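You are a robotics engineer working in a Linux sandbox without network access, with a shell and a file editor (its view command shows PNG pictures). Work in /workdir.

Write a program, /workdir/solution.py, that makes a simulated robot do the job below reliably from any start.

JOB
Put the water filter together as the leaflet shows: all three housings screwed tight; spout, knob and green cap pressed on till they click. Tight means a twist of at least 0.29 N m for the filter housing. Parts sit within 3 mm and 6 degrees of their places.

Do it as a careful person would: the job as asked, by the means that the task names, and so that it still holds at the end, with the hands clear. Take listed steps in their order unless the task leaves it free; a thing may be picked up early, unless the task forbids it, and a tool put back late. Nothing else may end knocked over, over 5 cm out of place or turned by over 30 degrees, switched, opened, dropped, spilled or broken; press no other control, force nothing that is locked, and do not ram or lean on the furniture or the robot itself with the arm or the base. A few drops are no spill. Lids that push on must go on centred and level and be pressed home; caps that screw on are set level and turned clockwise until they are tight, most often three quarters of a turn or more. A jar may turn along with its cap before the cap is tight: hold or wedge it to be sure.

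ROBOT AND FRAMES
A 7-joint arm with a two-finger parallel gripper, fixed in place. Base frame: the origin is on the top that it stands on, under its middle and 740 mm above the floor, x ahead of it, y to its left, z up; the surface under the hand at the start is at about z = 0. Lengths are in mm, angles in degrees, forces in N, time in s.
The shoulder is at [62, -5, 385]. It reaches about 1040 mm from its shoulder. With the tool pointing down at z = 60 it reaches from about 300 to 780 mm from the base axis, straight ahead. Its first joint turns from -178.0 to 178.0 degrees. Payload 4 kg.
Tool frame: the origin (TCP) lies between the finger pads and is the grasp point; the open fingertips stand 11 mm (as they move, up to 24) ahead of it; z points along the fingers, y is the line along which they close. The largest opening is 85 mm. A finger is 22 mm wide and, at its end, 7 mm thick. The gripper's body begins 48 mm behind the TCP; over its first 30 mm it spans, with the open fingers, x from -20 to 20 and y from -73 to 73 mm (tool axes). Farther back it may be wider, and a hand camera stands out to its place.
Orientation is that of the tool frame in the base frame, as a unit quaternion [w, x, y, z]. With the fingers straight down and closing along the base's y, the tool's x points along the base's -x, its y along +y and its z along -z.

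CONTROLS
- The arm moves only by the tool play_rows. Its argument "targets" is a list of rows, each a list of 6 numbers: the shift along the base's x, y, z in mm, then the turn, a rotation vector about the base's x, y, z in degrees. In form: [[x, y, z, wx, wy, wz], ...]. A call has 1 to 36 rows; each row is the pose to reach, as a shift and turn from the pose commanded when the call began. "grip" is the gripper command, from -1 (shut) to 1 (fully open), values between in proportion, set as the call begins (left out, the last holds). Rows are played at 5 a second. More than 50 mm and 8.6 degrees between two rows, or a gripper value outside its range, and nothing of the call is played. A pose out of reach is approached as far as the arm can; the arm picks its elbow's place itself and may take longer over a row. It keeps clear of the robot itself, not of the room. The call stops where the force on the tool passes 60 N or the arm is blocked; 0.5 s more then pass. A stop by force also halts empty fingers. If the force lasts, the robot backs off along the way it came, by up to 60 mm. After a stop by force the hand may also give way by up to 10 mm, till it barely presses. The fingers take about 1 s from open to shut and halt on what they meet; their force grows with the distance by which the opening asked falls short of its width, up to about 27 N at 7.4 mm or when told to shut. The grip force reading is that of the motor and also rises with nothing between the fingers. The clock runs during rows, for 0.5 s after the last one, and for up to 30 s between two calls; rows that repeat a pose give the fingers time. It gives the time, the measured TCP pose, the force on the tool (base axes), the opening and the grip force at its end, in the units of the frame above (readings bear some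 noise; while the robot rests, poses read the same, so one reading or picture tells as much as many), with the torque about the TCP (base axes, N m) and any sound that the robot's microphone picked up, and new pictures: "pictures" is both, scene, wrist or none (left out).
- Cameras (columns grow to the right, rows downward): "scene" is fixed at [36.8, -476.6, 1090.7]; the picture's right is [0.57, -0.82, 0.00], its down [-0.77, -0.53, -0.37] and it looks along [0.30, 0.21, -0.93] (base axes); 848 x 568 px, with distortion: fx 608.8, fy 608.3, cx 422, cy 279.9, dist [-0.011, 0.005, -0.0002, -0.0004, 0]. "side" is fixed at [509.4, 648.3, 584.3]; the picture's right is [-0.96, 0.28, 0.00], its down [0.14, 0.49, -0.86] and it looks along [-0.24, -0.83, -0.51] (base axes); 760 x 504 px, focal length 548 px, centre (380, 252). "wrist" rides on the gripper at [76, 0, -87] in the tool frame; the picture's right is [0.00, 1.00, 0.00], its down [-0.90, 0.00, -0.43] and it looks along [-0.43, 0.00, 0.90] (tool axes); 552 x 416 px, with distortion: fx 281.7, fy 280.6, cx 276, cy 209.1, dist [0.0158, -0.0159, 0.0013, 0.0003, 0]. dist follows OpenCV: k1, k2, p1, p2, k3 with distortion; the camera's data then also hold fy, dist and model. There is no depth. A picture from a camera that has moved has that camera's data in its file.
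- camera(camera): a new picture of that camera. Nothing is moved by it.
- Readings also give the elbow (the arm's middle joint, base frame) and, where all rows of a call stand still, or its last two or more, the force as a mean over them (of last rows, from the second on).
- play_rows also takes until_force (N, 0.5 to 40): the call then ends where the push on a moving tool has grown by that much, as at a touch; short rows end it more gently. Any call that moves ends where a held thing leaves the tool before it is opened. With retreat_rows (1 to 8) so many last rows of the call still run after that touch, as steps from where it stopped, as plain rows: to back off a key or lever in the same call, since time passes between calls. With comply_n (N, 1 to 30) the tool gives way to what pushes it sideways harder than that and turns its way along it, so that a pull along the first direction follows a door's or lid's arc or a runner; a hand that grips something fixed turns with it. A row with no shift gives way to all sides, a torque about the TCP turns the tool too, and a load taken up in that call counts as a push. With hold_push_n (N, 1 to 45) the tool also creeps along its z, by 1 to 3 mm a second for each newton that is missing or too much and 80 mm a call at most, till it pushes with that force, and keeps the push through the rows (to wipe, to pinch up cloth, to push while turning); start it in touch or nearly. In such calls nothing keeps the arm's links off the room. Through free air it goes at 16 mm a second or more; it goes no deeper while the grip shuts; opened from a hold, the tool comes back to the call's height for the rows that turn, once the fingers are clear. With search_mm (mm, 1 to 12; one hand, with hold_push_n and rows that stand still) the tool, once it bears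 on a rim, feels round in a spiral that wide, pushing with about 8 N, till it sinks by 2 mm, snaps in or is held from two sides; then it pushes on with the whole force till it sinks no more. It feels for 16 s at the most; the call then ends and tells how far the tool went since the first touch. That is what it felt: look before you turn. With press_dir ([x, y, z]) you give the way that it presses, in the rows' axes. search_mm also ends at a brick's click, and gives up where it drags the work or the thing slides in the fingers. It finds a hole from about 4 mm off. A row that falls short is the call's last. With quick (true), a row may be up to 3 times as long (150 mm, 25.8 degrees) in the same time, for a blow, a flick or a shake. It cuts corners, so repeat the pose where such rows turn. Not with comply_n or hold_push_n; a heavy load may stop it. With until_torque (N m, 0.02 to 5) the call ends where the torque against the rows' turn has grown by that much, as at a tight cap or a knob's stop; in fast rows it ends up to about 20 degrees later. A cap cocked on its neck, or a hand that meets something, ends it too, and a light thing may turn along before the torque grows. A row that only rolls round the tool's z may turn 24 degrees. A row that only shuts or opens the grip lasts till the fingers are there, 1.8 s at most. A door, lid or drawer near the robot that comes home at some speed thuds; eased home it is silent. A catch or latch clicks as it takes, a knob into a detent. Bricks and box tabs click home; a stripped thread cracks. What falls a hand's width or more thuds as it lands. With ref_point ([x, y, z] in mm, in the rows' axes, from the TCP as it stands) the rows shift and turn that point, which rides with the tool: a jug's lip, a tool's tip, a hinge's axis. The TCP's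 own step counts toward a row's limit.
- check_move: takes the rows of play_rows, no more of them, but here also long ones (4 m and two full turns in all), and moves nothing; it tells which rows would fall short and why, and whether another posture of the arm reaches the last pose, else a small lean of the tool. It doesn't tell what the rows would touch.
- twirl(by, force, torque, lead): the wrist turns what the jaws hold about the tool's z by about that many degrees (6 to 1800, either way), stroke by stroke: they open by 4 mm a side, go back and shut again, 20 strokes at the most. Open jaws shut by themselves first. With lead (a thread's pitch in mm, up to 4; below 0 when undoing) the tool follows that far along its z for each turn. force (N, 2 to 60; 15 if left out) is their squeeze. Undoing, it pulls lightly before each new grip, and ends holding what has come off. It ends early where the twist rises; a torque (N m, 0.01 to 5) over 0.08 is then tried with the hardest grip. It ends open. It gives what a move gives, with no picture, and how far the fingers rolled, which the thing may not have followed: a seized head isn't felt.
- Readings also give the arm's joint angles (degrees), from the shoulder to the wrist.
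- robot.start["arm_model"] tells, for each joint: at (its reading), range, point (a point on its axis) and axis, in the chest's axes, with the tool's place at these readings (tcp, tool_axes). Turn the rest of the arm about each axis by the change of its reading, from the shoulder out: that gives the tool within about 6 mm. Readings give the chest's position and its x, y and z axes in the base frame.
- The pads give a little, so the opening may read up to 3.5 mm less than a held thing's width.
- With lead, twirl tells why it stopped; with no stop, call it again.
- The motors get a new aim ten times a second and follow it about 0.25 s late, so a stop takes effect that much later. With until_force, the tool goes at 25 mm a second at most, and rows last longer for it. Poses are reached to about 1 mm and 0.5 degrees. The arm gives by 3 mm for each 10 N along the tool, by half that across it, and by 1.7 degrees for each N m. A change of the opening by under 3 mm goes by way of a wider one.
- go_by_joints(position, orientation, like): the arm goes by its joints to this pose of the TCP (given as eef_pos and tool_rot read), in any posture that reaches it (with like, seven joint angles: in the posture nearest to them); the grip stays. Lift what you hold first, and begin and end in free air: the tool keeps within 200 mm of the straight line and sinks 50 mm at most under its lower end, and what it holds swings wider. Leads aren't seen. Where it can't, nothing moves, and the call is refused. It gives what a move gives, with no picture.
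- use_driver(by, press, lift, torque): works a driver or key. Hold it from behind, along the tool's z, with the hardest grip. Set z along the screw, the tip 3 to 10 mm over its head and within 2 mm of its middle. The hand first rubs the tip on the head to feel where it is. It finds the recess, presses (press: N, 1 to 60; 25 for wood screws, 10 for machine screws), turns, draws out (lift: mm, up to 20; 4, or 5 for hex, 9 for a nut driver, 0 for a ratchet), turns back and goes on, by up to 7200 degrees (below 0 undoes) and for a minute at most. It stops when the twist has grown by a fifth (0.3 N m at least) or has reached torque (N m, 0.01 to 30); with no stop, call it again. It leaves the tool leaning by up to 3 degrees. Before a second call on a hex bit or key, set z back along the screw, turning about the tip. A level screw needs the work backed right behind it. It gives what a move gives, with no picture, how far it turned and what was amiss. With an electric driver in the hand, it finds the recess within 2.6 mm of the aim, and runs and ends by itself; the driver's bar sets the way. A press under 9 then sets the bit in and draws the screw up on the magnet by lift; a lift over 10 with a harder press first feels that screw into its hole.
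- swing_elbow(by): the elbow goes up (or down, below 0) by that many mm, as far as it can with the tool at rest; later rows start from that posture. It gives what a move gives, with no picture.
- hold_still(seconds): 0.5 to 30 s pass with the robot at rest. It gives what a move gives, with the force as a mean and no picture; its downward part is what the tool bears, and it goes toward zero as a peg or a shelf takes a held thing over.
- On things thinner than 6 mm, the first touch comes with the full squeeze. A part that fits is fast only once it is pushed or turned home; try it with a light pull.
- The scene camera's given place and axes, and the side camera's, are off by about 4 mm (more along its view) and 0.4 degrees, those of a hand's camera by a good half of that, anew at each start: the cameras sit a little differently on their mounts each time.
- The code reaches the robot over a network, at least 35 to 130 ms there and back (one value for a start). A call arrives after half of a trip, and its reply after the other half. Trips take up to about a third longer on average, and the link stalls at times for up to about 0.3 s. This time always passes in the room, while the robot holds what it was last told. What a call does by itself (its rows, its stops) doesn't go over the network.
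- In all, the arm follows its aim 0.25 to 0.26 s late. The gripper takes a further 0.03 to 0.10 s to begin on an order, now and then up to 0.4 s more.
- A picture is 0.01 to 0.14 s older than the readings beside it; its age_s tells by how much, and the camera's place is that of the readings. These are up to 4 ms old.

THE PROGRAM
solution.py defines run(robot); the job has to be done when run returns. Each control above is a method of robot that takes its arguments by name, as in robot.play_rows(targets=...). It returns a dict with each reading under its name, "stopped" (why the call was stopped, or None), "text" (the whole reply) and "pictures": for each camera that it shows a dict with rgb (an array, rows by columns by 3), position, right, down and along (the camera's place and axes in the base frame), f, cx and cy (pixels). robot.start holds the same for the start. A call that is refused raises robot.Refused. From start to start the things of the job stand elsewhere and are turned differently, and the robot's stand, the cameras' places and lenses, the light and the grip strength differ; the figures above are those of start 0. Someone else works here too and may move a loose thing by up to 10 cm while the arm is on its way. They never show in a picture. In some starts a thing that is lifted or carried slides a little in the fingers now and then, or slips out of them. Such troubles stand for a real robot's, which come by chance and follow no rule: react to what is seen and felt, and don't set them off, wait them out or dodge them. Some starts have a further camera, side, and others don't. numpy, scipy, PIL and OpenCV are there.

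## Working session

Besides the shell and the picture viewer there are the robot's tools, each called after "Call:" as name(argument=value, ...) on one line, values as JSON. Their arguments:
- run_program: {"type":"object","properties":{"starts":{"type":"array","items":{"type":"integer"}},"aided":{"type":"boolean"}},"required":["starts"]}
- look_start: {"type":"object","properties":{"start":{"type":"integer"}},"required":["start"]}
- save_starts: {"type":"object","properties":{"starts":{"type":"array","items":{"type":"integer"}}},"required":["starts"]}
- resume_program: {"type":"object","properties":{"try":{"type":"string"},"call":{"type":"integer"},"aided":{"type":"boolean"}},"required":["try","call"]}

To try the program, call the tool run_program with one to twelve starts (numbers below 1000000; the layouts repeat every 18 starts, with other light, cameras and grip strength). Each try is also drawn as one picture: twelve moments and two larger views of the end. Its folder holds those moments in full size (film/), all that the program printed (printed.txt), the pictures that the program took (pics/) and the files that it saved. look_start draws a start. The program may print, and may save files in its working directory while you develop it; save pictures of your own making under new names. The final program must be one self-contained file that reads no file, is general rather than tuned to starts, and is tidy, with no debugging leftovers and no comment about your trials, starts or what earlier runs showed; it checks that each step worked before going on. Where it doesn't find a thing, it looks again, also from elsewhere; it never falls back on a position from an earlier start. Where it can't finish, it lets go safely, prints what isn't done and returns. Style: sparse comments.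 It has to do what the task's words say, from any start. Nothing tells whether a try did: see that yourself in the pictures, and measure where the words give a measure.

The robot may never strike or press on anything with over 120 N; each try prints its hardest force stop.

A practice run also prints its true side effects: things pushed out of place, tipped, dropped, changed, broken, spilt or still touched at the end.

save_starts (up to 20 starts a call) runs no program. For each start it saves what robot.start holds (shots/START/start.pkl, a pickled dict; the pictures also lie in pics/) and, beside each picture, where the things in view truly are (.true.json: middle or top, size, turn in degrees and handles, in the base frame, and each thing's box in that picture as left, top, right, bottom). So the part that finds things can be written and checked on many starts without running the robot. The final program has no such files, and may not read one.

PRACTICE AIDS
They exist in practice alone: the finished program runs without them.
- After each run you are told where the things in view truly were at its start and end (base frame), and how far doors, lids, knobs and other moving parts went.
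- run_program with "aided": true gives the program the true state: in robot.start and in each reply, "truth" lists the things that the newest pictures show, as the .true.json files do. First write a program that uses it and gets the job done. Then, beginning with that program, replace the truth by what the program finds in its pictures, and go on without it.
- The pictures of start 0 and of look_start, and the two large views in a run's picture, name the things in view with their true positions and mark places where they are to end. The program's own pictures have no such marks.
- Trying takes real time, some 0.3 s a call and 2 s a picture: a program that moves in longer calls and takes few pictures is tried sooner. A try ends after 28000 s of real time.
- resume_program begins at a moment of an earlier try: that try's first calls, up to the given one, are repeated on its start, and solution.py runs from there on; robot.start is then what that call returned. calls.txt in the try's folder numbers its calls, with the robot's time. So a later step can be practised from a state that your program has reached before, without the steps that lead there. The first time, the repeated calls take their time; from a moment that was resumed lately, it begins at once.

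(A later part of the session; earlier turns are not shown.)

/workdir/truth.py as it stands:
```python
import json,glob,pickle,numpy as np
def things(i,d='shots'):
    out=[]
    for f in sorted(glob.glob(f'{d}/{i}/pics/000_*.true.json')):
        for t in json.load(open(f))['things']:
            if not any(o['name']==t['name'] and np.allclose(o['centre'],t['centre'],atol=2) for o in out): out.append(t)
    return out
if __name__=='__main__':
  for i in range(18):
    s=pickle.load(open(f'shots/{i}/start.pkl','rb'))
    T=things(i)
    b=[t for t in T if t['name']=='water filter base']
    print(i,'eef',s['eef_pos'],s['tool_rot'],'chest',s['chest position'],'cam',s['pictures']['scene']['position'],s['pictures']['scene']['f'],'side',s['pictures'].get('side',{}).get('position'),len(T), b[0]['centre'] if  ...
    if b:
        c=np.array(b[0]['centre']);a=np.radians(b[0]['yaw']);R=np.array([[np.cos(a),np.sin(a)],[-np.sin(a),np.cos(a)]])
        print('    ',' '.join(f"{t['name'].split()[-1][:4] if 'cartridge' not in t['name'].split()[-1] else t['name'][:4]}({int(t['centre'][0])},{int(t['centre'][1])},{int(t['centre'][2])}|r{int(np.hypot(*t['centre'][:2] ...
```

```bash
cd /workdir && cat src/70_scene.py; cat final.sh build.sh; ls dev
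```

```text
# ---------------------------------------------------------------- finding things

ANY_WAY = (3, 3, 2, 5, 5, 10)
MOUNT = (2, 2, 3.5, 0.3, 0.3, 0.3)


class Part:
    """A part: lost while it is not where it was thought to be, upset once it may lie in any way."""

    def __init__(self, kind, T, lost=False):
        self.kind, self.T, self.seat = kind, T, None
        self.lost, self.upset, self.turned = lost, False, 0
        self.failed_grasps = []

    @property
    def middle(self):
        return apply(self.T, Z * self.kind.height / 2)

    @property
    def leans(self):
        return self.kind.falls if self.upset else self.kind.leans

    def solids(self):
        return [block.at(self.T) for block in self.kind.blocks]

    def failures(self, poses):
        """How often a grasp much like each of the tool poses has failed."""
        return sum(((poses[:, :3, :3] * T[:3, :3]).sum((1, 2)) > 1 + 2 * np.cos(np.radians(25)))
                   & (np.linalg.norm(poses[:, :3, 3] - T[:3, 3], axis=1) < 20) for T in self.failed_grasps)


def grid(xs, ys, step, z=0.0):
    x, y = np.meshgrid(np.arange(*xs, step), np.arange(*ys, step))
    return np.stack([x, y, np.full(x.shape, float(z))], -1)


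def row_of_three(view, plane, channel, radius, others, spacing, solids=()):
    """The middle of the best row of three circles that stand out from the other radii, its y along the row."""
    step = np.linalg.norm(plane[0, 1] - plane[0, 0])
    rgb = view.sample(view.project(plane))
    image = contrast(rgb, channel) / (rgb.mean(-1) + 15)
    distance = np.linalg.norm(grid((-40, 40.1), (-40, 40.1), step), axis=-1)
    bands = [np.float32(np.abs(distance - r) < 2) for r in (radius, *others)]
    means = [cv2.filter2D(image, -1, band / band.sum()) for band in bands]
    response = (means[0] - np.max(means[1:], 0)) * view.sees(plane, solids)
    near = cv2.dilate(response, np.ones((3, 3)))
    rows, columns = np.nonzero((response == cv2.dilate(response, np.ones((15, 15)))) & (response > 0.03))
    if not len(rows):
        return 0.0, HERE
    ways = np.round(circle(spacing / step, 0, 360)[:180]).astype(int)
    score = np.min([near[np.clip(rows[:, None] + s * ways[:, 1], 0, len(near) - 1),
                         np.clip(columns[:, None] + s * ways[:, 0], 0, near.shape[1] - 1)] for s in (-1, 0, 1)], 0)
    k = score.max(1).argmax()
    way = ways[score[k] >= score[k].max() - 0.01]
    way = (way * np.sign(way @ way[0])[:, None]).mean(0)
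    along = way[0] * (plane[0, 1] - plane[0, 0]) + way[1] * (plane[1, 0] - plane[0, 0])
    return score[k].max(), shift(*plane[rows[k], columns[k], :2]) @ turn(Z, heading(along) - 90)


def grounded(kind, T, point):
    """A part turned like T, with that point of it over the origin and its lowest one at height 0."""
    return shift(*-apply(T, point)[:2], -apply(T, kind.points)[:, 2].min()) @ T


def resting(kind, lean):
    """The poses in which a part can rest at that lean, and the point over the origin that shows its colour."""
    mark = kind.mark if lean == 0 else kind.pieces[0].cloud.mean(0)
    period = 180 if kind in (CAP, *CARTRIDGES) else 360
    yaws = [0] if lean % 180 == 0 else np.arange(0, period, min(15, 600 / kind.height))
    poses = [grounded(kind, turn(Z, yaw) @ turn(X, lean), mark) for yaw in yaws]
    if kind is RING:
        poses = [shift(z=height) @ poses[0] for height in (4, 0, 8)]
    return poses, apply(poses[0], mark)


def flipped(kind, T):
    return T @ shift(z=kind.pieces[0].cloud[:, 2].max()) @ turn(X, 180)


def hollowness(T, views):
    """How much darker the middle of a small part's foot looks than its rim."""
    middle, rim = apply(T, circle(1.5, 0, 4)), apply(T, circle(7.2, 0, 16))
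    facing = [view for view in views if unit(view.eye - T[:3, 3]) @ T[:3, 2] < -0.3 and view.sees(middle).all()]
    return max((1 - view.sample(view.project(middle)).mean() / np.median(view.sample(view.project(rim)).mean(1))
                for view in facing), default=0.42)


def sweep(views, shape, poses, spots, solids, count, size=30):
    """The best few places among the poses, shifted to each of the spots."""
    cells, found = {}, []
    for spot, key in zip(spots, (spots - spots.min(0, initial=1e3)) // size):
        cells.setdefault(tuple(key), []).append(spot)
    for cell in map(np.array, cells.values()):
        middle = cell.mean(0)
        near = [view for view in views if view.sees(apply(shift(*middle) @ poses[0], shape.pieces[0].cloud[::7])).any()]
        for T in poses:
            scores = likeness(near, shape, shift(*middle) @ T, cell - middle, solids)
            found.append((scores.max(), shift(*cell[scores.argmax()]) @ T))
    return sorted(found, key=lambda entry: -entry[0])[:count]


class Scene:
    """What is known of the counter."""

    def __init__(self, room):
        self.room, self.trays, self.parts = room, [], []
        self.base = self.stand = None

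    def floors(self):
        return [TRAY_FLOOR.at(T) for T in self.trays] + [furniture(self.room)['counter']]

    def fixtures(self, but=None):
        solids = [solid for name, solid in furniture(self.room).items() if name != 'counter']
        solids += [rim.at(T) for T in self.trays for rim in TRAY_RIMS]
        solids += [rail.at(T) for T in self.trays[:1] for rail in RAILS]
        solids += [] if self.stand is None else [post(self.stand, 5.5, 0, 22)]
        return solids + ([] if self.base is None or but is BASE else [block.at(self.base) for block in BASE_BLOCKS])

    def others(self, but):
        return [part for part in self.parts if part is not but and not part.lost]

    def neighbours(self, part):
        """The loose parts close to this one, the nearest first."""
        loose = sorted(self.others(part), key=lambda other: np.linalg.norm(other.middle - part.middle))
        return [other for other in loose if not other.seat and np.linalg.norm(other.middle - part.middle) < 160]

    def solids(self, but=None):
        return self.fixtures(but) + [solid for part in self.others(but) for solid in part.solids()]

    def screens(self, but=None):
        """What may hide a part."""
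        return ROBOT_BODY + self.fixtures(but) + [solid for part in self.others(but) if part.kind is not RING
                                                  for solid in part.solids()]

    def move_base(self, T):
        for part in self.parts:
            if part.seat:
                part.T = T @ inv(self.base) @ part.T
        self.base = T

    def on_floor(self, spots):
        spots = spots * [1, 1, 0]
        for floor in self.floors()[:-1] + ([] if self.base is None else [BASE_BLOCKS[0].at(self.base)]):
            spots[floor.distance(spots + Z) < 0, 2] = 2 * floor.half[2]
        return spots

    def counter(self, step):
        return self.on_floor(apply(self.room, grid((-330, 470), (-1010, 360), step).reshape(-1, 3)))

    def around(self, point, reach, step):
        spots = grid((-reach, reach + 0.1), (-reach, reach + 0.1), step).reshape(-1, 3)
        return self.on_floor(point + spots[np.linalg.norm(spots, axis=1) <= reach])

    def crowding(self, spots, part, foot):
        """How cramped each of the spots is for a part, and how awkward its distance from the robot's foot."""
        cost = 0.5 * np.maximum(np.abs(np.linalg.norm((spots - foot)[:, :2], axis=1) - 450) - 70, 0)
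        for height, room, weight in ((10, 85, 2), (220, 240, 0.5)):
            least = np.min([solid.distance(spots + height * Z) for solid in self.solids(part) + ROBOT_BODY], 0)
            cost += weight * np.maximum(room - least, 0)
        return cost

    def free_spot(self, part, foot, away=None):
        """A roomy place near the part, if need be away from another."""
        spots = self.on_floor(apply(self.room, grid((-120, 230), (-850, 100), 15).reshape(-1, 3)))
        cost = self.crowding(spots, part, foot) + 0.1 * np.linalg.norm(spots - part.middle, axis=1)
        if away:
            cost += 0.6 * np.maximum(200 - np.linalg.norm(spots - away.middle, axis=1), 0)
        return spots[cost.argmin()]

    def spout_stand(self):
        """Where the spout is kept, on a peg in the second tray."""
        flip = 180 * (self.trays[1][:3, 0] @ self.room[:3, 0] < 0)
        return self.trays[1] @ turn(Z, flip) @ shift(-20.3, 46.8, 3) @ turn(Z, -90) @ turn(Y, 1.5)

    def has_room(self, part, T):
        points = apply(T, np.vstack([part.kind.points, Z * part.kind.height / 2]))
        return all(solid.distance(points).min() > -4 for solid in self.solids(part)) and all(
            np.linalg.norm(other.middle - points[-1]) > 10 for other in self.others(part))

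    def shows(self, part, views):
        """Tells whether the views leave it likely that the part is where it was."""
        fit = Fit(views, part.kind, part.T, (2, 2, 0), self.screens(part), shift(*part.middle))
        return fit.seen < 0.55 or fit.score > 0.3

    def place_room(self, views):
        fit = Fit(views, TRAY, self.room @ inv(RACK), (10, 10, 0, 0, 0, 4), ROBOT_BODY, reaches=(12, 8, 4, 2))
        if found := is_there(views, TRAY, fit.T, ROBOT_BODY):
            self.room, self.trays[:1] = fit.T @ RACK, [fit.T]
        return found

    def judge(self, part, views, T, leeway, reaches=(4, 2.5, 2)):
        """Fits the part from T. The worth of the fit tells how much that is like it."""
        kind, screens = part.kind, self.screens(part)
        fit = Fit(views, kind, T, leeway, screens, shift(*apply(T, Z * kind.height / 2)), reaches)
        fit.worth = fit.score * likeness(views, kind, fit.T, np.zeros((1, 3)), screens)[0]
        return fit

    def candidates(self, part, views, spots):
        """Fits of the likeliest places for a part, the best first."""
        kind, screens, found = part.kind, self.screens(part), []
        for lean in part.leans:
            poses, mark = resting(kind, lean)
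            marks = spots + mark
            good = np.ones(len(spots), bool)
            if kind.colour:
                seen = np.array([view.sees(marks) for view in views])
                shown = np.array([kind.colour(*view.tints(view.sample(view.project(marks)))) > 0.5 for view in views])
                good = (seen & shown).any(0)
                seen = np.array([view.sees(marks[good], screens) for view in views])
                good[good] = (seen & shown[:, good]).sum(0) > (0 if kind is RING else 0.55) * seen.sum(0)
            for solid in self.solids(part) + ROBOT_BODY:
                near = good & (solid.distance(marks) < kind.radius + kind.height)
                if len(poses) == 1:
                    good[near] = solid.distance(spots[near, None] + apply(poses[0], kind.points)).min(1) > -4
                good[near] &= solid.distance(marks[near]) > -4 * (kind is RING)
            found += sweep(views, kind, poses, spots[good], screens, 8)
        fits = [self.judge(part, views, T, (3, 3, 0) if abs(T[2, 2]) > 0.99 and kind is not RING else ANY_WAY)
                for _, T in sorted(found, key=lambda entry: -entry[0])[:12]]
        return sorted((fit for fit in fits if self.has_room(part, fit.T)), key=lambda fit: -fit.worth)

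    def propped(self, part, views, T):
        """The best fit near T of a part that may lean against something."""
        kind, reach, pivot = part.kind, 20, shift(z=part.kind.height / 2)
        if kind is SPOUT and lean_of(T) < 45:
            reach, pivot = 6, HERE
            turns = [turn(Z, yaw) @ turn(Y, lean) for yaw in range(0, 360, 6) for lean in (0, 2.5, 5)]
        elif kind is SPOUT:
            reach, angles = 9, range(-12, 13, 4)
            turns = [T @ turn(X, a) @ turn(Y, b) @ turn(Z, 1.5 * c) for a in angles for b in (-4, 0, 4) for c in angles]
        else:
            step = min(22.5, 1100 / max(kind.height, 3.2 * kind.radius))
            turns = [turn(Z, yaw) @ turn(X, lean) for lean in np.arange(0, 180.1, step)
                     for yaw in np.arange(0, 360, step / (np.sin(np.radians(lean)) + 0.01))]
        poses = [shift(*-R[:3, 3]) @ R @ inv(pivot) for R in turns]
        steps = np.linspace(-reach, reach, 11 if reach > 10 else 5)
        spots = (T @ pivot)[:3, 3] + np.stack(np.meshgrid(steps, steps, steps), -1).reshape(-1, 3)
        found = sweep(views, kind, poses, spots, self.screens(part), 8, 100)
        return max((self.judge(part, views, T, ANY_WAY, (7, 4, 2.5, 2)) for _, T in found), key=lambda fit: fit.worth)


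def is_there(views, shape, T, screens):
    """Tells whether a tray or the base is at about T, however the camera sits on the hand."""
    return Fit(views, shape, T, (6, 6, 0, 0, 0, 3, *MOUNT), screens).score > 0.6


def find_box(views, shape, spots, yaws, screens, flips=(0, 180)):
    """The best fit of a tray or the base with its middle at one of the spots."""
    places = sweep(views, Shape(shape.pieces[:1], depth=5), [turn(Z, yaw) for yaw in yaws], spots, screens, 3, 100)
    return max((Fit(views, shape, T @ turn(Z, flip), (6, 6, 0, 0, 0, 3), screens) for _, T in places for flip in flips),
               key=lambda fit: fit.score)
#!/bin/bash
cd /workdir; cat src/[0-9]*.py > lib.py
grep -v -E '^\s*(self\.(debug|say)\(|self\.p = p$)' lib.py > solution.py
python3 -m py_compile solution.py && awk 'length > 120 {print FILENAME": "FNR": "length}' solution.py; python3 -m pyflakes solution.py 2>/dev/null; wc -l solution.py
#!/bin/bash
# usage: build.sh [extra files]; joins src/*.py and the extras into solution.py
cd /workdir; cat src/[0-9]*.py "$@" > solution.py; cat src/[0-9]*.py > lib.py
awk.py
ba5.npy
base.py
data.py
drop.py
drop2.py
drop3.py
drops.py
e1.py
e2.py
e3.py
e4.py
ed.py
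fall.py
first.py
flat.py
flatlog.py
holdtest.py
hook.py
log.sh
noway.py
offline.py
p1.py
p2.py
p3.py
rec.py
sheet.py
short.py
sus.py
t_spout.py
t_twirl.py
tips.py
tmp.py
tmp1.py
two.py
util.py
why.py
```

View /tmp/sheet.png

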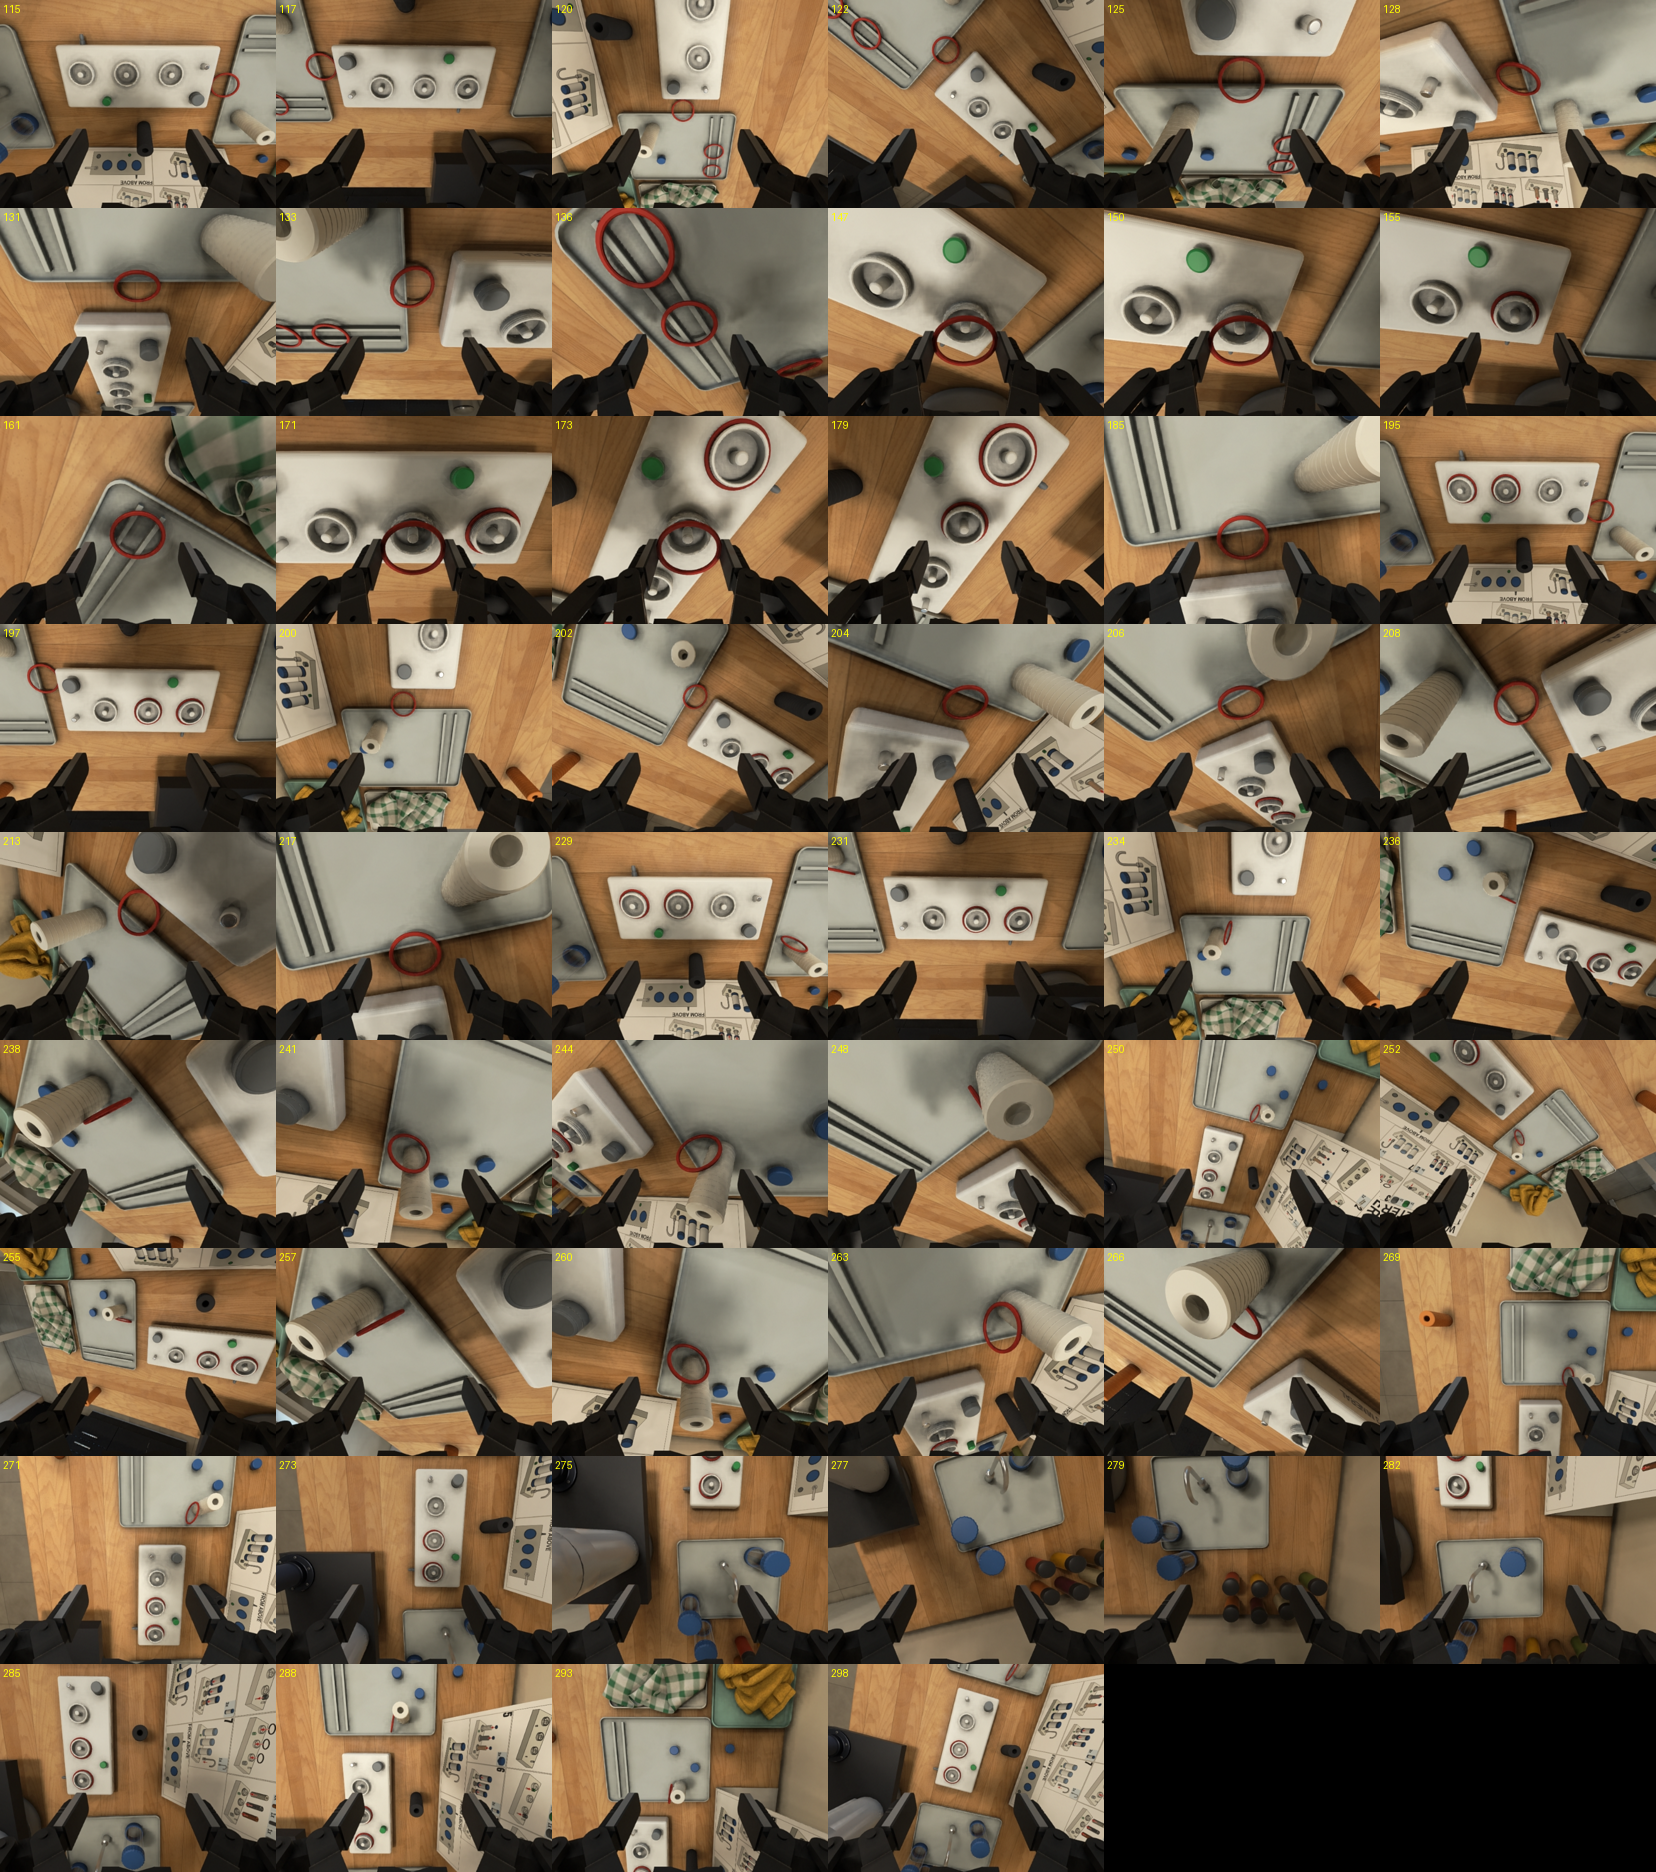

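```bash
cd /workdir && cat src/50_view.py; echo ------; cat dev/hook.py
```

```text
# ---------------------------------------------------------------- pictures

RAY = np.linspace(0, 1, 30)[:, None]


def camera_pose(picture):
    T = shift(*picture['position'])
    T[:3, :3] = Rotation.from_matrix(np.transpose([picture['right'], picture['down'], picture['along']])).as_matrix()
    return T


class View:
    """A picture with its camera, and what of the hand is in the way."""

    def __init__(self, picture, hand=()):
        self.rgb = cv2.GaussianBlur(picture['rgb'] * np.float32([1, 1, 1.06]), (0, 0), 0.6)
        self.level = np.percentile(self.rgb[::4, ::4].mean(2), 70)
        self.T = camera_pose(picture)
        self.hand = list(hand)
        self.focal = np.array([picture['f'], picture.get('fy', picture['f'])])
        self.centre = np.array([picture['cx'], picture['cy']]) - 0.5
        self.dist = np.array(picture.get('dist', np.zeros(5)), float)

    @property
    def eye(self):
        return self.T[:3, 3]

    def project(self, points, T=None):
        T = self.T if T is None else T
        p = (np.asarray(points, float) - T[:3, 3]) @ T[:3, :3]
        depth = np.maximum(p[..., 2], 1)
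        x, y = np.clip(p[..., 0] / depth, -30, 30), np.clip(p[..., 1] / depth, -30, 30)
        k1, k2, p1, p2, k3 = self.dist
        r2 = np.minimum(x * x + y * y, 2)
        gain = 1 + r2 * (k1 + r2 * (k2 + r2 * k3))
        bent = np.stack([x * gain + 2 * p1 * x * y + p2 * (r2 + 2 * x * x),
                         y * gain + 2 * p2 * x * y + p1 * (r2 + 2 * y * y)], -1)
        return bent * self.focal + self.centre

    def sees(self, points, solids=()):
        pixels = self.project(points)
        seen = ((pixels > 4) & (pixels < np.array(self.rgb.shape[1::-1]) - 5)).all(-1)
        solids = [*self.hand, *solids]
        if seen.any() and solids:
            middle = points[seen].mean(0)
            spread = np.linalg.norm(points[seen] - middle, axis=1).max()
            ray = middle + RAY * (self.eye - middle)
            width = (1 - RAY) * spread + np.linalg.norm(ray[1] - ray[0]) / 2
            gaps = np.linalg.norm(ray[:, None] - [solid.T[:3, 3] for solid in solids], axis=2) - width
            for solid, gap in zip(solids, gaps.min(0)):
                if gap < solid.reach and (solid.distance(ray) < width[:, 0]).any():
                    seen[seen] = ~solid.hides(points[seen], self.eye)
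        return seen

    def sample(self, pixels):
        flat = np.reshape(pixels, (-1, 2)).astype(np.float32)
        grid = np.resize(flat, (len(flat) // 512 + 1, 512, 2))
        values = cv2.remap(self.rgb, grid[..., 0], grid[..., 1], cv2.INTER_LINEAR, borderMode=cv2.BORDER_REPLICATE)
        return values.reshape(-1, 3)[:len(flat)].reshape(*pixels.shape[:-1], 3)

    def tints(self, rgb):
        """Logarithms of red over green, of blue over green and of the brightness within this picture."""
        r, g, b = np.moveaxis(np.log((rgb + 6) / self.level), -1, 0)
        return r - g, b - g, (r + g + b) / 3


def ramp(x, low, high):
    return np.clip((x - low) / (high - low), 0, 1)


# Mixes of red, green and blue that are higher on a piece than around it; ANY is for whatever change.
PALE, BLUE, RED, GREEN, ORANGE = (-0.8, 0, 1), (-1, 0, 1), (1, -2, 1), (-1, 2, -1), (1.3, -1, -1)
DARK = (-0.33, -0.33, -0.33)
ANY = ((0.5, 1.2), (0.5, 0), (0.5, -1.2))


def contrast(step, channel):
    step = step @ np.float32(channel)
    return np.linalg.norm(step, axis=-1) if channel is ANY else step


class Hull:
    """A convex piece, told from what is behind it by a channel."""

    def __init__(self, cloud, channel):
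        self.cloud, self.channel = cloud, channel

    def outline(self, view, T):
        """Points of the silhouette in the thing's frame, and their outward normals in the picture."""
        pixels = view.project(apply(T, self.cloud))
        order = cv2.convexHull(pixels.astype(np.float32), returnPoints=False)[:, 0]
        order = np.append(order, order[0])
        along = np.append(0, np.cumsum(np.linalg.norm(np.diff(pixels[order], axis=0), axis=1) + 1e-9))
        marks = np.linspace(0, along[-1], int(np.clip(along[-1] / 3, 24, 160)), endpoint=False)
        points = np.stack([np.interp(marks, along, self.cloud[order, k]) for k in range(3)], 1)
        tangent = unit(np.diff(pixels[order], axis=0))[np.searchsorted(along, marks, 'right') - 1]
        return points, tangent[:, ::-1] * [1, -1]


class Disc:
    """A round face or hole, seen only from the side that it faces."""

    def __init__(self, middle, radius, channel, facing=1):
        self.middle, self.channel, self.facing = np.array(middle, float), channel, facing
        self.cloud = self.middle + circle(radius)

    def outline(self, view, T):
        if unit(apply(inv(T), view.eye) - self.middle)[2] * self.facing < 0.35:
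            return np.zeros((0, 3)), np.zeros((0, 2))
        return Hull.outline(self, view, T)


class Tube:
    """A round tube along a line of points."""

    def __init__(self, line, radius, channel):
        self.cloud, self.radius, self.channel = line, radius, channel

    def outline(self, view, T):
        across = np.cross(unit(np.gradient(self.cloud, axis=0)), unit(apply(inv(T), view.eye) - self.cloud))
        side_on = np.linalg.norm(across, axis=1) > 0.35
        line, across = self.cloud[side_on], self.radius * unit(across[side_on])
        points = np.vstack([line + across, line - across])
        return points, unit(view.project(apply(T, points)) - view.project(apply(T, np.vstack([line, line]))))


class Shape:
    """What a thing looks like. Its cores may hide its own pieces; no piece is thinner than twice its depth."""

    def __init__(self, pieces, cores=(), depth=4.0, colour=None):
        self.pieces, self.cores, self.depth, self.colour = pieces, cores, depth, colour

    def outlines(self, view, T, solids):
        solids = [*solids, *(core.at(T) for core in self.cores)]
        for k, piece in enumerate(self.pieces):
            points, normals = piece.outline(view, T)
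            seen = view.sees(apply(T, points), solids)
            yield k, points[seen], normals[seen], len(seen)


def likeness(views, shape, T, offsets, solids):
    """How well the thing would match the views at T, shifted by each of the small offsets."""
    match, seen = np.zeros((len(shape.pieces), len(offsets))), np.full(len(shape.pieces), 1e-6)
    for view in views:
        for k, points, normals, count in shape.outlines(view, T, solids):
            if len(points):
                share, every = len(points) / count, count // 32 + 1
                points, normals = apply(T, points[::every]), normals[::every]
                pixels = view.project(points + offsets[:, None])
                across = normals * shape.depth * view.focal[0] / np.linalg.norm(points - view.eye, axis=1)[:, None]
                inside, outside = view.sample(pixels - across), view.sample(pixels + across)
                step = contrast(inside - outside, shape.pieces[k].channel) / ((inside + outside).mean(-1) / 2 + 15)
                coloured = shape.colour(*view.tints(inside)) if shape.colour and k == 0 else 1
                match[k] += share * (ramp(step, 0.03, 0.25) * coloured).mean(1)
                seen[k] += share
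    weights = np.minimum(seen, 1) * np.where(np.arange(len(seen)), 0.5, 1)
    return np.exp(weights @ np.log(match / seen[:, None] + 0.02) / weights.sum()) * seen[0] / (seen[0] + 0.25)


def find_edges(view, pixels, normals, channel, reach):
    """Where the channel falls most steeply along each normal: the offset in pixels, and the fall."""
    s = np.arange(-reach - 1.5, reach + 1.6, 0.5)
    profile = view.sample(pixels[:, None] + s[:, None] * normals[:, None])
    fall = contrast(profile[:, :-4] - profile[:, 4:], channel) / (profile.mean((1, 2))[:, None] + 15)
    s = s[3:-3]
    peaks = fall[:, 1:-1] * ((fall[:, 1:-1] >= fall[:, :-2]) & (fall[:, 1:-1] >= fall[:, 2:]))
    rows, k = np.arange(len(fall)), (np.sqrt(np.maximum(peaks, 0)) * (1 - 0.4 * (s / reach) ** 2)).argmax(1)
    a, b, c = fall[rows, k], fall[rows, k + 1], fall[rows, k + 2]
    return s[k] + 0.25 * np.clip((c - a) / np.maximum(2 * b - a - c, 1e-6), -1, 1), peaks[rows, k]


def moved(p):
    return shift(*p[:3]) @ turn(p[3:6])


class Fit:
    """Moves a thing until its outlines lie on edges in the views.

    It may shift and turn in the frame axes by about leeway; with six more figures the camera's mount may too.
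    Blur makes a piece look a little thicker or thinner, which is allowed for.
    score is the share of the visible outline that lies on an edge, seen how many whole outlines are visible.
    """

    def __init__(self, views, shape, T, leeway, solids=(), axes=None, reaches=(7, 4, 2.5, 2)):
        leeway = np.array([*leeway, *np.zeros(12)][:12] + [0.2] * len(shape.pieces))
        free = np.flatnonzero(leeway)
        axes = T if axes is None else axes
        local, p = inv(axes) @ T, np.zeros(len(leeway))

        def misses(p):
            pose, mount = axes @ moved(p) @ local, moved(p[6:])
            return np.concatenate([((view.project(apply(pose, points), view.T @ mount) - pixels) * normals).sum(1)
                                   + p[12 + k] for view, k, points, pixels, normals, _ in found])

        self.T, self.mount, self.score, self.seen = T, HERE, 0.0, 0.0
        for reach in reaches:
            found, self.seen = [], 0.0
            for view in views:
                outlines = list(shape.outlines(view, self.T, solids))
                self.seen += sum(len(entry[1]) for entry in outlines) / (sum(entry[3] for entry in outlines) + 1e-6)
                for k, points, normals, _ in outlines:
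                    if len(points):
                        pixels = view.project(apply(self.T, points), view.T @ self.mount) + p[12 + k] * normals
                        offset, fall = find_edges(view, pixels, normals, shape.pieces[k].channel, reach)
                        found.append((view, k, points, pixels + offset[:, None] * normals, normals, fall))
            if not found:
                self.score = 0.0
                return
            sure = ramp(np.concatenate([entry[-1] for entry in found]), 0.02, 0.09)
            for _ in range(3):
                miss = misses(p)
                weight = sure / (1 + (miss / (0.25 * reach)) ** 2) / reach
                J = np.stack([misses(p + 0.1 * np.eye(len(p))[k]) - miss for k in free], 1) * 10
                p[free] -= np.linalg.solve(J.T * weight @ J + np.diag(leeway[free] ** -2.0),
                                           J.T * weight @ miss + p[free] / leeway[free] ** 2)
            self.T, self.mount = axes @ moved(p) @ local, moved(p[6:])
            self.score = float(np.mean(sure * ramp(np.abs(misses(p)), 1.3, 0.6)))
            self.p = p
------


import json, pickle, time, traceback
np.set_printoptions(suppress=True, linewidth=200)
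KEYS = {'vent cap': 'vent', 'ring': 'ring', 'knob': 'knob', 'stopper': 'stopper', 'housing': 'housing', 'spout': 'spout'}
class Spy:
    def __init__(s, robot): s.r = robot; s.truth = robot.start.get('truth'); s.n = 0; s.start = robot.start; s.Refused = robot.Refused
    def __getattr__(s, name):
        f = getattr(s.r, name)
        def call(**k):
            r = f(**k); s.n += 1
            if r.get('truth'): s.truth = r['truth']
            if r.get('heard') or (r['stopped'] and "row's line" not in r['stopped']): print('   ~', s.n, name, r['stopped'], r.get('heard', ''))
            return r
        return call
class Dev(Fitter):
    records = []
    def picture(s):
        v = super().picture(); v.n = s.robot.n; v.gap = s.gap; v.tool = s.pose; return v
    def advance(s, seat):
        print(seat.kind.name.upper(), s.robot.n, s.reply['clock']); return super().advance(seat)
    def say(s, text):
        print('  ', s.robot.n, s.reply['clock'], text, 'gap', s.gap, 'F', np.round(s.reply.get('mean force', s.reply['ft_force']), 1), 'stop' if s.stopped else '')
    def debug(s, tag, part, fit, views, more=''):
        name = part.kind.name if part else 'base'
        line = f'{tag} {name} {[v.n for v in views]} score {fit.score:.2f} seen {fit.seen:.1f} p {np.round(getattr(fit, "p", np.zeros(6))[:6], 1)} lean {angle_between(fit.T[:3, 2], Z):.0f}'
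        if hasattr(fit, 'worth'): line += f' worth {fit.worth:.2f}'
        line += ' ' + more
        t = None
        if part and s.robot.truth:
            c = apply(fit.T, (27 * (part.kind is SPOUT), 0, part.kind.height / 2))
            ts = [t for t in s.robot.truth if KEYS.get(name, name.split()[0]) in t['name']]
            if ts:
                t = min(ts, key=lambda t: np.linalg.norm(t['centre'] - c)); line += f' err {np.round(c - t["centre"], 1)} true tilt {t["tilt"]}'
        print('  ', line)
        s.records.append(dict(tag=tag, name=name, T=fit.T, prior=s.pose @ s.hold if tag == 'held' else part.T if part else s.scene.base, truth=t, score=fit.score,
                              views=[(v.n, v.T, v.gap, v.tool) for v in views], scene=(s.scene.room, s.scene.trays, s.scene.base, [(p.kind.name, p.T, p is part) for p in s.scene.parts if p is part or not p.lost])))
        pickle.dump(s.records, open('records.pkl', 'wb'))
    def survey(m):
        super().survey()
        print('survey', m.reply['clock'], 'mount', np.round(m.mount[:3, 3], 1), np.round(rotvec(m.mount[:3, :3]), 2), 'bias', np.round(m.bias, 1), 'missing', [p.kind.name for p in m.scene.parts if p.lost])
real_run = run
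def run(robot):
    import sys
    global Fitter
    so = sys.stdout; out = sys.stdout = open('log.txt', 'w', buffering=1)
    Fitter = globals().get('Test', Dev); spy = Spy(robot)
    try:
        real_run(spy)
    except Exception as e:
        traceback.print_exc(file=out); print('FAIL ' + repr(e))
    out.close(); sys.stdout = so
    L = open('log.txt').read().splitlines(); print(L[-1], spy.n, 'calls;', sum('Trying' in l for l in L), 'troubles')
```

```bash
cd /workdir && ls -lt dev | head -16; for f in rec.py drop3.py fall.py; do echo "--- $f"; cat dev/$f; done; nproc
```

```text
total 152
-rw-r--r-- 1 agent agent  664 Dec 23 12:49 sheet.py
-rw-r--r-- 1 agent agent  436 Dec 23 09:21 two.py
-rw-r--r-- 1 agent agent  776 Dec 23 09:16 tmp1.py
-rw-r--r-- 1 agent agent 3123 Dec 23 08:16 hook.py
-rw-r--r-- 1 agent agent 1834 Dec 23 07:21 flat.py
-rw-r--r-- 1 agent agent 1387 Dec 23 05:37 awk.py
-rw-r--r-- 1 agent agent 2876 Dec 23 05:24 fall.py
-rw-r--r-- 1 agent agent  590 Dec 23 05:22 flatlog.py
-rw-r--r-- 1 agent agent 1607 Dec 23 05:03 why.py
-rw-r--r-- 1 agent agent  791 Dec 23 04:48 tmp.py
-rw-r--r-- 1 agent agent  338 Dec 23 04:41 first.py
-rw-r--r-- 1 agent agent 1081 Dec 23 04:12 drops.py
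-rw-r--r-- 1 agent agent 1713 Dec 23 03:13 drop3.py
-rw-r--r-- 1 agent agent  578 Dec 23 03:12 p3.py
-rw-r--r-- 1 agent agent  894 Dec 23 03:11 p2.py
--- rec.py
from dev.data import *
ALL = {k.name: k for k in KINDS.values()}
def load(d):
    calls = [l.split() for l in open(d + '/calls.txt')]
    cams = [int(c[0]) for c in calls if c[3] == 'camera']
    fs = sorted((f for f in glob.glob(d + '/pics/*.png') if not os.path.basename(f).startswith('000')), key=lambda f: int(os.path.basename(f).split('_')[0]))
    files = dict(zip(cams, fs)); R = pickle.load(open(d + '/records.pkl', 'rb'))
    for r in R: r['files'] = files; r['dir'] = d; r['kind'] = ALL.get(r['name'], BASE)
    return R
def views(r):
    out = []
    for n, T, gap, tool in r['views']:
        v = V(r['files'][n], gap, tool); v.T = T; v.gap = gap; out.append(v)
    return out
def scene(r):
    room, trays, base, parts = r['scene']; sc = Scene(room); sc.trays, sc.base = trays, base
    sc.parts = [Part(ALL[n], T) for n, T, _ in parts]; me = [p for p, q in zip(sc.parts, parts) if q[2]]
    return sc, (me[0] if me else None)
def recs(pat, tag=None, name=None):
    return [r for d in sorted(glob.glob(pat)) for r in load(d) if (tag is None or r['tag'] == tag) and (name is None or name in r['name'])]
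--- drop3.py

class Test(Dev):
    """drops parts at a random point of the carry; a part that is given up is left out"""
    dropped = set(); armed = False
    def insert(s, seat):
        key = (seat.kind, SEATS0.index(seat) % 3 == 0 and seat.kind is HOUSING)
        s.armed = key not in s.dropped; s.dropped.add(key)
        return super().insert(seat)
    def travel(s, goal, posture, spheres, solids):
        if not (s.armed and s.held): return super().travel(goal, posture, spheres, solids)
        s.armed = False; rng = np.random.default_rng(int(s.reply['clock'] * 10))
        route = s.plan(goal, posture, spheres, solids); way = joint_way(route, 2)
        k = int(len(way) * rng.uniform(0.02, 1))
        for q in [q for q in route[1:-1] if np.abs(way - q).max(1).argmin() < k] + [way[k]]:
            s.swing(s.arm.forward(q)[0][0], q)
        print('   DROP', s.robot.n, np.round((inv(s.scene.base) @ s.pose @ s.hold)[:3, 3]), 'lean', round(lean_of(s.pose @ s.hold)))
        s.grip(85); s.grip(0)
        raise Trouble('test drop')
    def advance(s, seat):
        s.count = getattr(s, 'count', collections.Counter()); s.count[seat] += 1
        try:
            if s.count[seat] > 14: raise Hopeless('too many')
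            return super().advance(seat)
        except Hopeless as e:
            print('SKIPPED', seat.kind.name, e); s.let_go()
            lost = [p for p in s.scene.parts if p.lost] or [p for p in s.scene.parts if p.kind is seat.kind and p.upset and not p.seat]
            for p in lost:
                s.scene.parts.remove(p); SEATS.remove([t for t in s.open_seats() if t.kind is p.kind][-1])
            if not lost: SEATS.remove(seat)
            s.count[seat] = 0
SEATS0 = list(SEATS)
--- fall.py
"""how often a part that has fallen near its place can be got back, with perfect execution"""
from dev.offline import *
import multiprocessing as mp, collections, os
def one(i):
    m = world(i); sc = m.scene; rng = np.random.default_rng(i); out = []; done = set()
    if m.elbow_room([np.zeros(3)])[0] < 1.3: pass
    for seat in SEATS:
        goals = seat.goals(sc.base)
        loose = [p for p in sc.parts if p.kind is seat.kind and not p.seat]
        if not loose: continue
        part = loose[0]; kind = part.kind; home = part.T
        name = kind.name.split()[-1]
        for n in range({'cap': 3, 'knob': 3, 'spout': 5}.get(name, 1)):
            for _ in range(100):
                lean = rng.choice([l for l in kind.falls if l] or [0])
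                poses, mark = resting(kind, lean); P = poses[rng.integers(len(poses))] if kind is not RING else poses[1]
                spot = sc.on_floor((home[:3, 3] + rng.normal(0, 45, 3))[None])[0]
                T = shift(*spot) @ P
                pts = apply(T, circle(28.4, 2) if kind is RING else kind.points)
                if all(s.distance(pts).min() > 0 for s in sc.solids(part) + ROBOT_BODY) and spot[2] < 20: break
            saved = [(p, p.T) for p in sc.parts]; part.T = T; part.upset = True; steps = ''; T0 = T
            for step in range(7):
                if lean_of(part.T) < 50 and m.plan_grasp(part, goals, seat.entry): steps += '.'; break
                def move(p, g):
                    gr = m.plan_grasp(p, g, 15)
                    if not gr: return False
                    c = m.ease(shift(z=12) @ g @ inv(gr.hold), p.kind.width, p.kind.width + 8, 26, p)[0]
                    p.T = g[c.argmin()]; move.last = 'n' if p is not part else 'U' if lean_of(p.T) < 5 else 'b'
                    return True
                m.move = move
                def drag(p):
                    t = {}
                    m.grip = m.above = m.lower = m.rise = m.say = lambda *a: None
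                    m.aim = np.eye(4)
                    def touch(T, *a): m.aim = T
                    m.touch = touch
                    ok = Fitter.drag(m, p); p.lost = False; move.last = 'd'
                    return ok
                m.drag = drag
                try: m.rearrange(part); steps += move.last
                except Trouble: steps += 'X'; break
            out.append((i, name, int(lean), steps, T0, [(p.kind.name, t, p.seat is not None, p is part) for p, t in saved]))
            for p, t in saved: p.T = t
        part.T, part.seat, part.upset = seat.home(sc.base), seat, False
    return out
if __name__ == '__main__':
    with mp.Pool(2) as pool: R = sum(pool.map(one, range(18), 1), [])
    pickle.dump(R, open('/tmp/fall.pkl', 'wb'))
    for name in sorted({r[1] for r in R}):
        print(name, dict(collections.Counter('%d:%s' % r[2:4] for r in R if r[1] == name).most_common()))
2
```

```bash
cd /workdir && cat > dev/keep.py <<'EOF'

class Test(Dev):
    def advance(s, seat):
        sc = s.scene
        pickle.dump(dict(mount=s.mount, offsets=s.offsets, bias=s.bias, room=sc.room, trays=sc.trays, base=sc.base, stand=sc.stand,
                         parts=[(p.kind.name, p.T, p.lost) for p in sc.parts]), open('state.pkl', 'wb'))
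        raise KeyError('kept')
EOF
./build.sh dev/hook.py dev/keep.py; cat dev/data.py dev/offline.py | head -90
```

```text
from dev.util import *
from truth import things
import pickle, os
def runs(pat='runs/01[01]_start*'):
    out = []
    for d in sorted(glob.glob(pat), key=lambda d: int(d.split('start')[1])):
        s = int(d.split('start')[1]); T = things(s % 18)
        log = json.load(open(d + '/log.json'))
        fs = [f for f in sorted(glob.glob(d + '/pics/*.png')) if not os.path.basename(f).startswith('000')]
        R = [t for t in T if t['name'] == 'sealing ring']
        F = shift(*np.mean([t['centre'][:2] for t in R], 0)) @ turn(Z, R[0]['yaw'] + 90)
        out.append(dict(dir=d, start=s, things=T, F=F, log=log, files=fs))
    return out
def key(t):
    return [k for k in ('vent', 'knob', 'stopper', 'sediment', 'carbon', 'mineral', 'housing', 'spout', 'ring', 'base') if k in t['name']][0]
def calibrated(pat='runs/01[01]_start*'):
    """runs with views (mount-corrected), base pose"""
    R = runs(pat)
    for r in R:
        t = [t for t in r['things'] if key(t) == 'base'][0]
        B0 = shift(*t['centre'][:2]) @ turn(Z, t['yaw']) @ shift(y=-9.5)
        r['views'] = [V(f, 85) for f in r['files']]
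        for v, l in zip(r['views'], r['log']): v.tag = l['tag']
        f = Fit([v for v in r['views'] if v.tag != 'scene'], BASE, B0, (10, 10, 0, 0, 0, 5, 2, 2, 2, .3, .3, .3))
        r['B'], r['mount'], r['fit'] = f.T, f.mount, f
        for v in r['views']:
            if v.tag != 'scene': v.T = v.T @ f.mount
    return R
def tpose(t):
    return shift(*t['centre'][:2], t['foot_top_z'][0]) @ turn(Z, t['yaw'])
np.set_printoptions(suppress=True, linewidth=200)
KINDS = dict(housing=HOUSING, mineral=MINERAL, carbon=CARBON, stopper=STOPPER, vent=CAP, ring=RING, spout=SPOUT, sediment=SEDIMENT, knob=KNOB)
def dd(A, B):
    D = inv(A) @ B; return np.round([*D[:2, 3], heading(D[:3, 0])], 1)
from dev.data import *
import sys, time
class Fake:
    def __init__(s, i): s.start = pickle.load(open(f'shots/{i}/start.pkl', 'rb'))
def world(i):
    m = Fitter(Fake(i)); T = things(i)
    R = [t for t in T if t['name'] == 'sealing ring']
    F = shift(*np.mean([t['centre'][:2] for t in R], 0)) @ turn(Z, R[0]['yaw'] + 90)
    sc = m.scene = Scene(F); sc.trays = [F @ inv(RACK)]
    for t in T:
        k = key(t)
        if k == 'base': sc.base = tpose(t) @ shift(y=-9.5)
        elif k == 'spout':
            S = shift(*t['centre'][:2]) @ turn(Z, t['yaw']) @ shift(-28)
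            sc.trays.append(S @ turn(Z, 90) @ shift(20.3, -46.8)); sc.stand = sc.spout_stand(); sc.parts.append(Part(SPOUT, sc.stand))
        elif t['tilt'] > 20:
            P = resting(KINDS[k], 41)[0][(i * 5) % 24]; sc.parts.append(Part(KINDS[k], shift(*t['centre'][:2]) @ P))
        else:
            P = tpose(t); P[2, 3] = 12 if k == 'ring' else sc.on_floor(P[None, :3, 3])[0, 2]; sc.parts.append(Part(KINDS[k], P))
    return m
if __name__ == '__main__':
  for i in map(int, sys.argv[1:]):
    m = world(i); out = []; t0 = time.time()
    for seat in SEATS:
        goal = m.scene.base @ seat.place; goals = seat.goals(m.scene.base)
        loose = [p for p in m.scene.parts if p.kind is seat.kind and not p.seat]
        if not loose: out.append('none'); continue
        plans = [m.plan_grasp(p, goals, seat.entry) or (1e4, None, 0, 0, 0) for p in loose]; k = int(np.argmin([p[0] for p in plans])); c, T, q, o, _ = plans[k]
        out.append('%s:%s' % (seat.kind.name[:3], 'XXXX' if T is None else '%d/%d' % (c, angle_between(T[:3, 2], -Z))))
        loose[k].T, loose[k].seat = goal @ shift(z=-seat.sink), seat
    print(i, ' '.join(out), round(time.time() - t0), flush=True)
```

Call:
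run_program(starts=[10806], aided=true)

```text
start 10806: the program ran to its end; ended at 66 s after 23 calls; force stops 0; side effects: none; picture: runs/049_start10806/film.png
truly, at the start (base frame, mm): water filter base middle [277.0, 265.0, 29.0], turned 90.0 degrees; sealing ring middle [219.0, 676.0, 14.0], turned -90.0 degrees; sediment cartridge middle [390.0, 519.0, 50.0], turned -171.0 degrees; cartridge stopper middle [534.0, 634.0, 8.0], turned 105.0 degrees; sealing ring middle [219.0, 595.0, 14.0], turned -90.0 degrees; carbon cartridge middle [426.0, 281.0, 46.0], turned 163.0 degrees; cartridge stopper middle [375.0, 628.0, 12.0], turned 34.0 degrees; sealing ring middle [219.0, 514.0, 14.0], turned -90.0 degrees; mineral cartridge middle [13.0, 666.0, 46.0], turned 7.0 degrees; cartridge stopper middle [434.0, 578.0, 12.0], turned -71.0 degrees; filter housing middle [411.0, -25.0, 64.0], turned -171.0 degrees; filter housing middle [223.0, -172.0, 64.0], turned -102.0 degrees; filter housing middle [263.0, -255.0, 60.0], turned -11.0 degrees; filter spout middle [321.0, -79.0, 74.0], turned -88.0 degrees; flow knob middle [399.0, 81.0, 10.0], turned 175.0 degrees; vent cap middle [431.0, -132.0, 11.0], turned 44.0 degrees
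truly, at the end (base frame, mm): water filter base middle [277.0, 265.0, 29.0], turned 90.0 degrees; sealing ring middle [219.0, 676.0, 14.0], turned -90.0 degrees; sediment cartridge middle [390.0, 519.0, 50.0], turned -171.0 degrees; cartridge stopper middle [534.0, 634.0, 8.0], turned 105.0 degrees; sealing ring middle [219.0, 595.0, 14.0], turned -90.0 degrees; carbon cartridge middle [426.0, 281.0, 46.0], turned 163.0 degrees; cartridge stopper middle [375.0, 628.0, 12.0], turned 34.0 degrees; sealing ring middle [219.0, 514.0, 14.0], turned -90.0 degrees; mineral cartridge middle [13.0, 666.0, 46.0], turned 7.0 degrees; cartridge stopper middle [434.0, 578.0, 12.0], turned -71.0 degrees; filter housing middle [411.0, -25.0, 64.0], turned -171.0 degrees; filter housing middle [223.0, -172.0, 64.0], turned -102.0 degrees; filter housing middle [263.0, -255.0, 60.0], turned -11.0 degrees; filter spout middle [321.0, -79.0, 74.0], turned -88.0 degrees; flow knob middle [399.0, 81.0, 10.0], turned 175.0 degrees; vent cap middle [431.0, -132.0, 11.0], turned 44.0 degrees
FAIL KeyError('kept') 22 calls; 0 troubles
```

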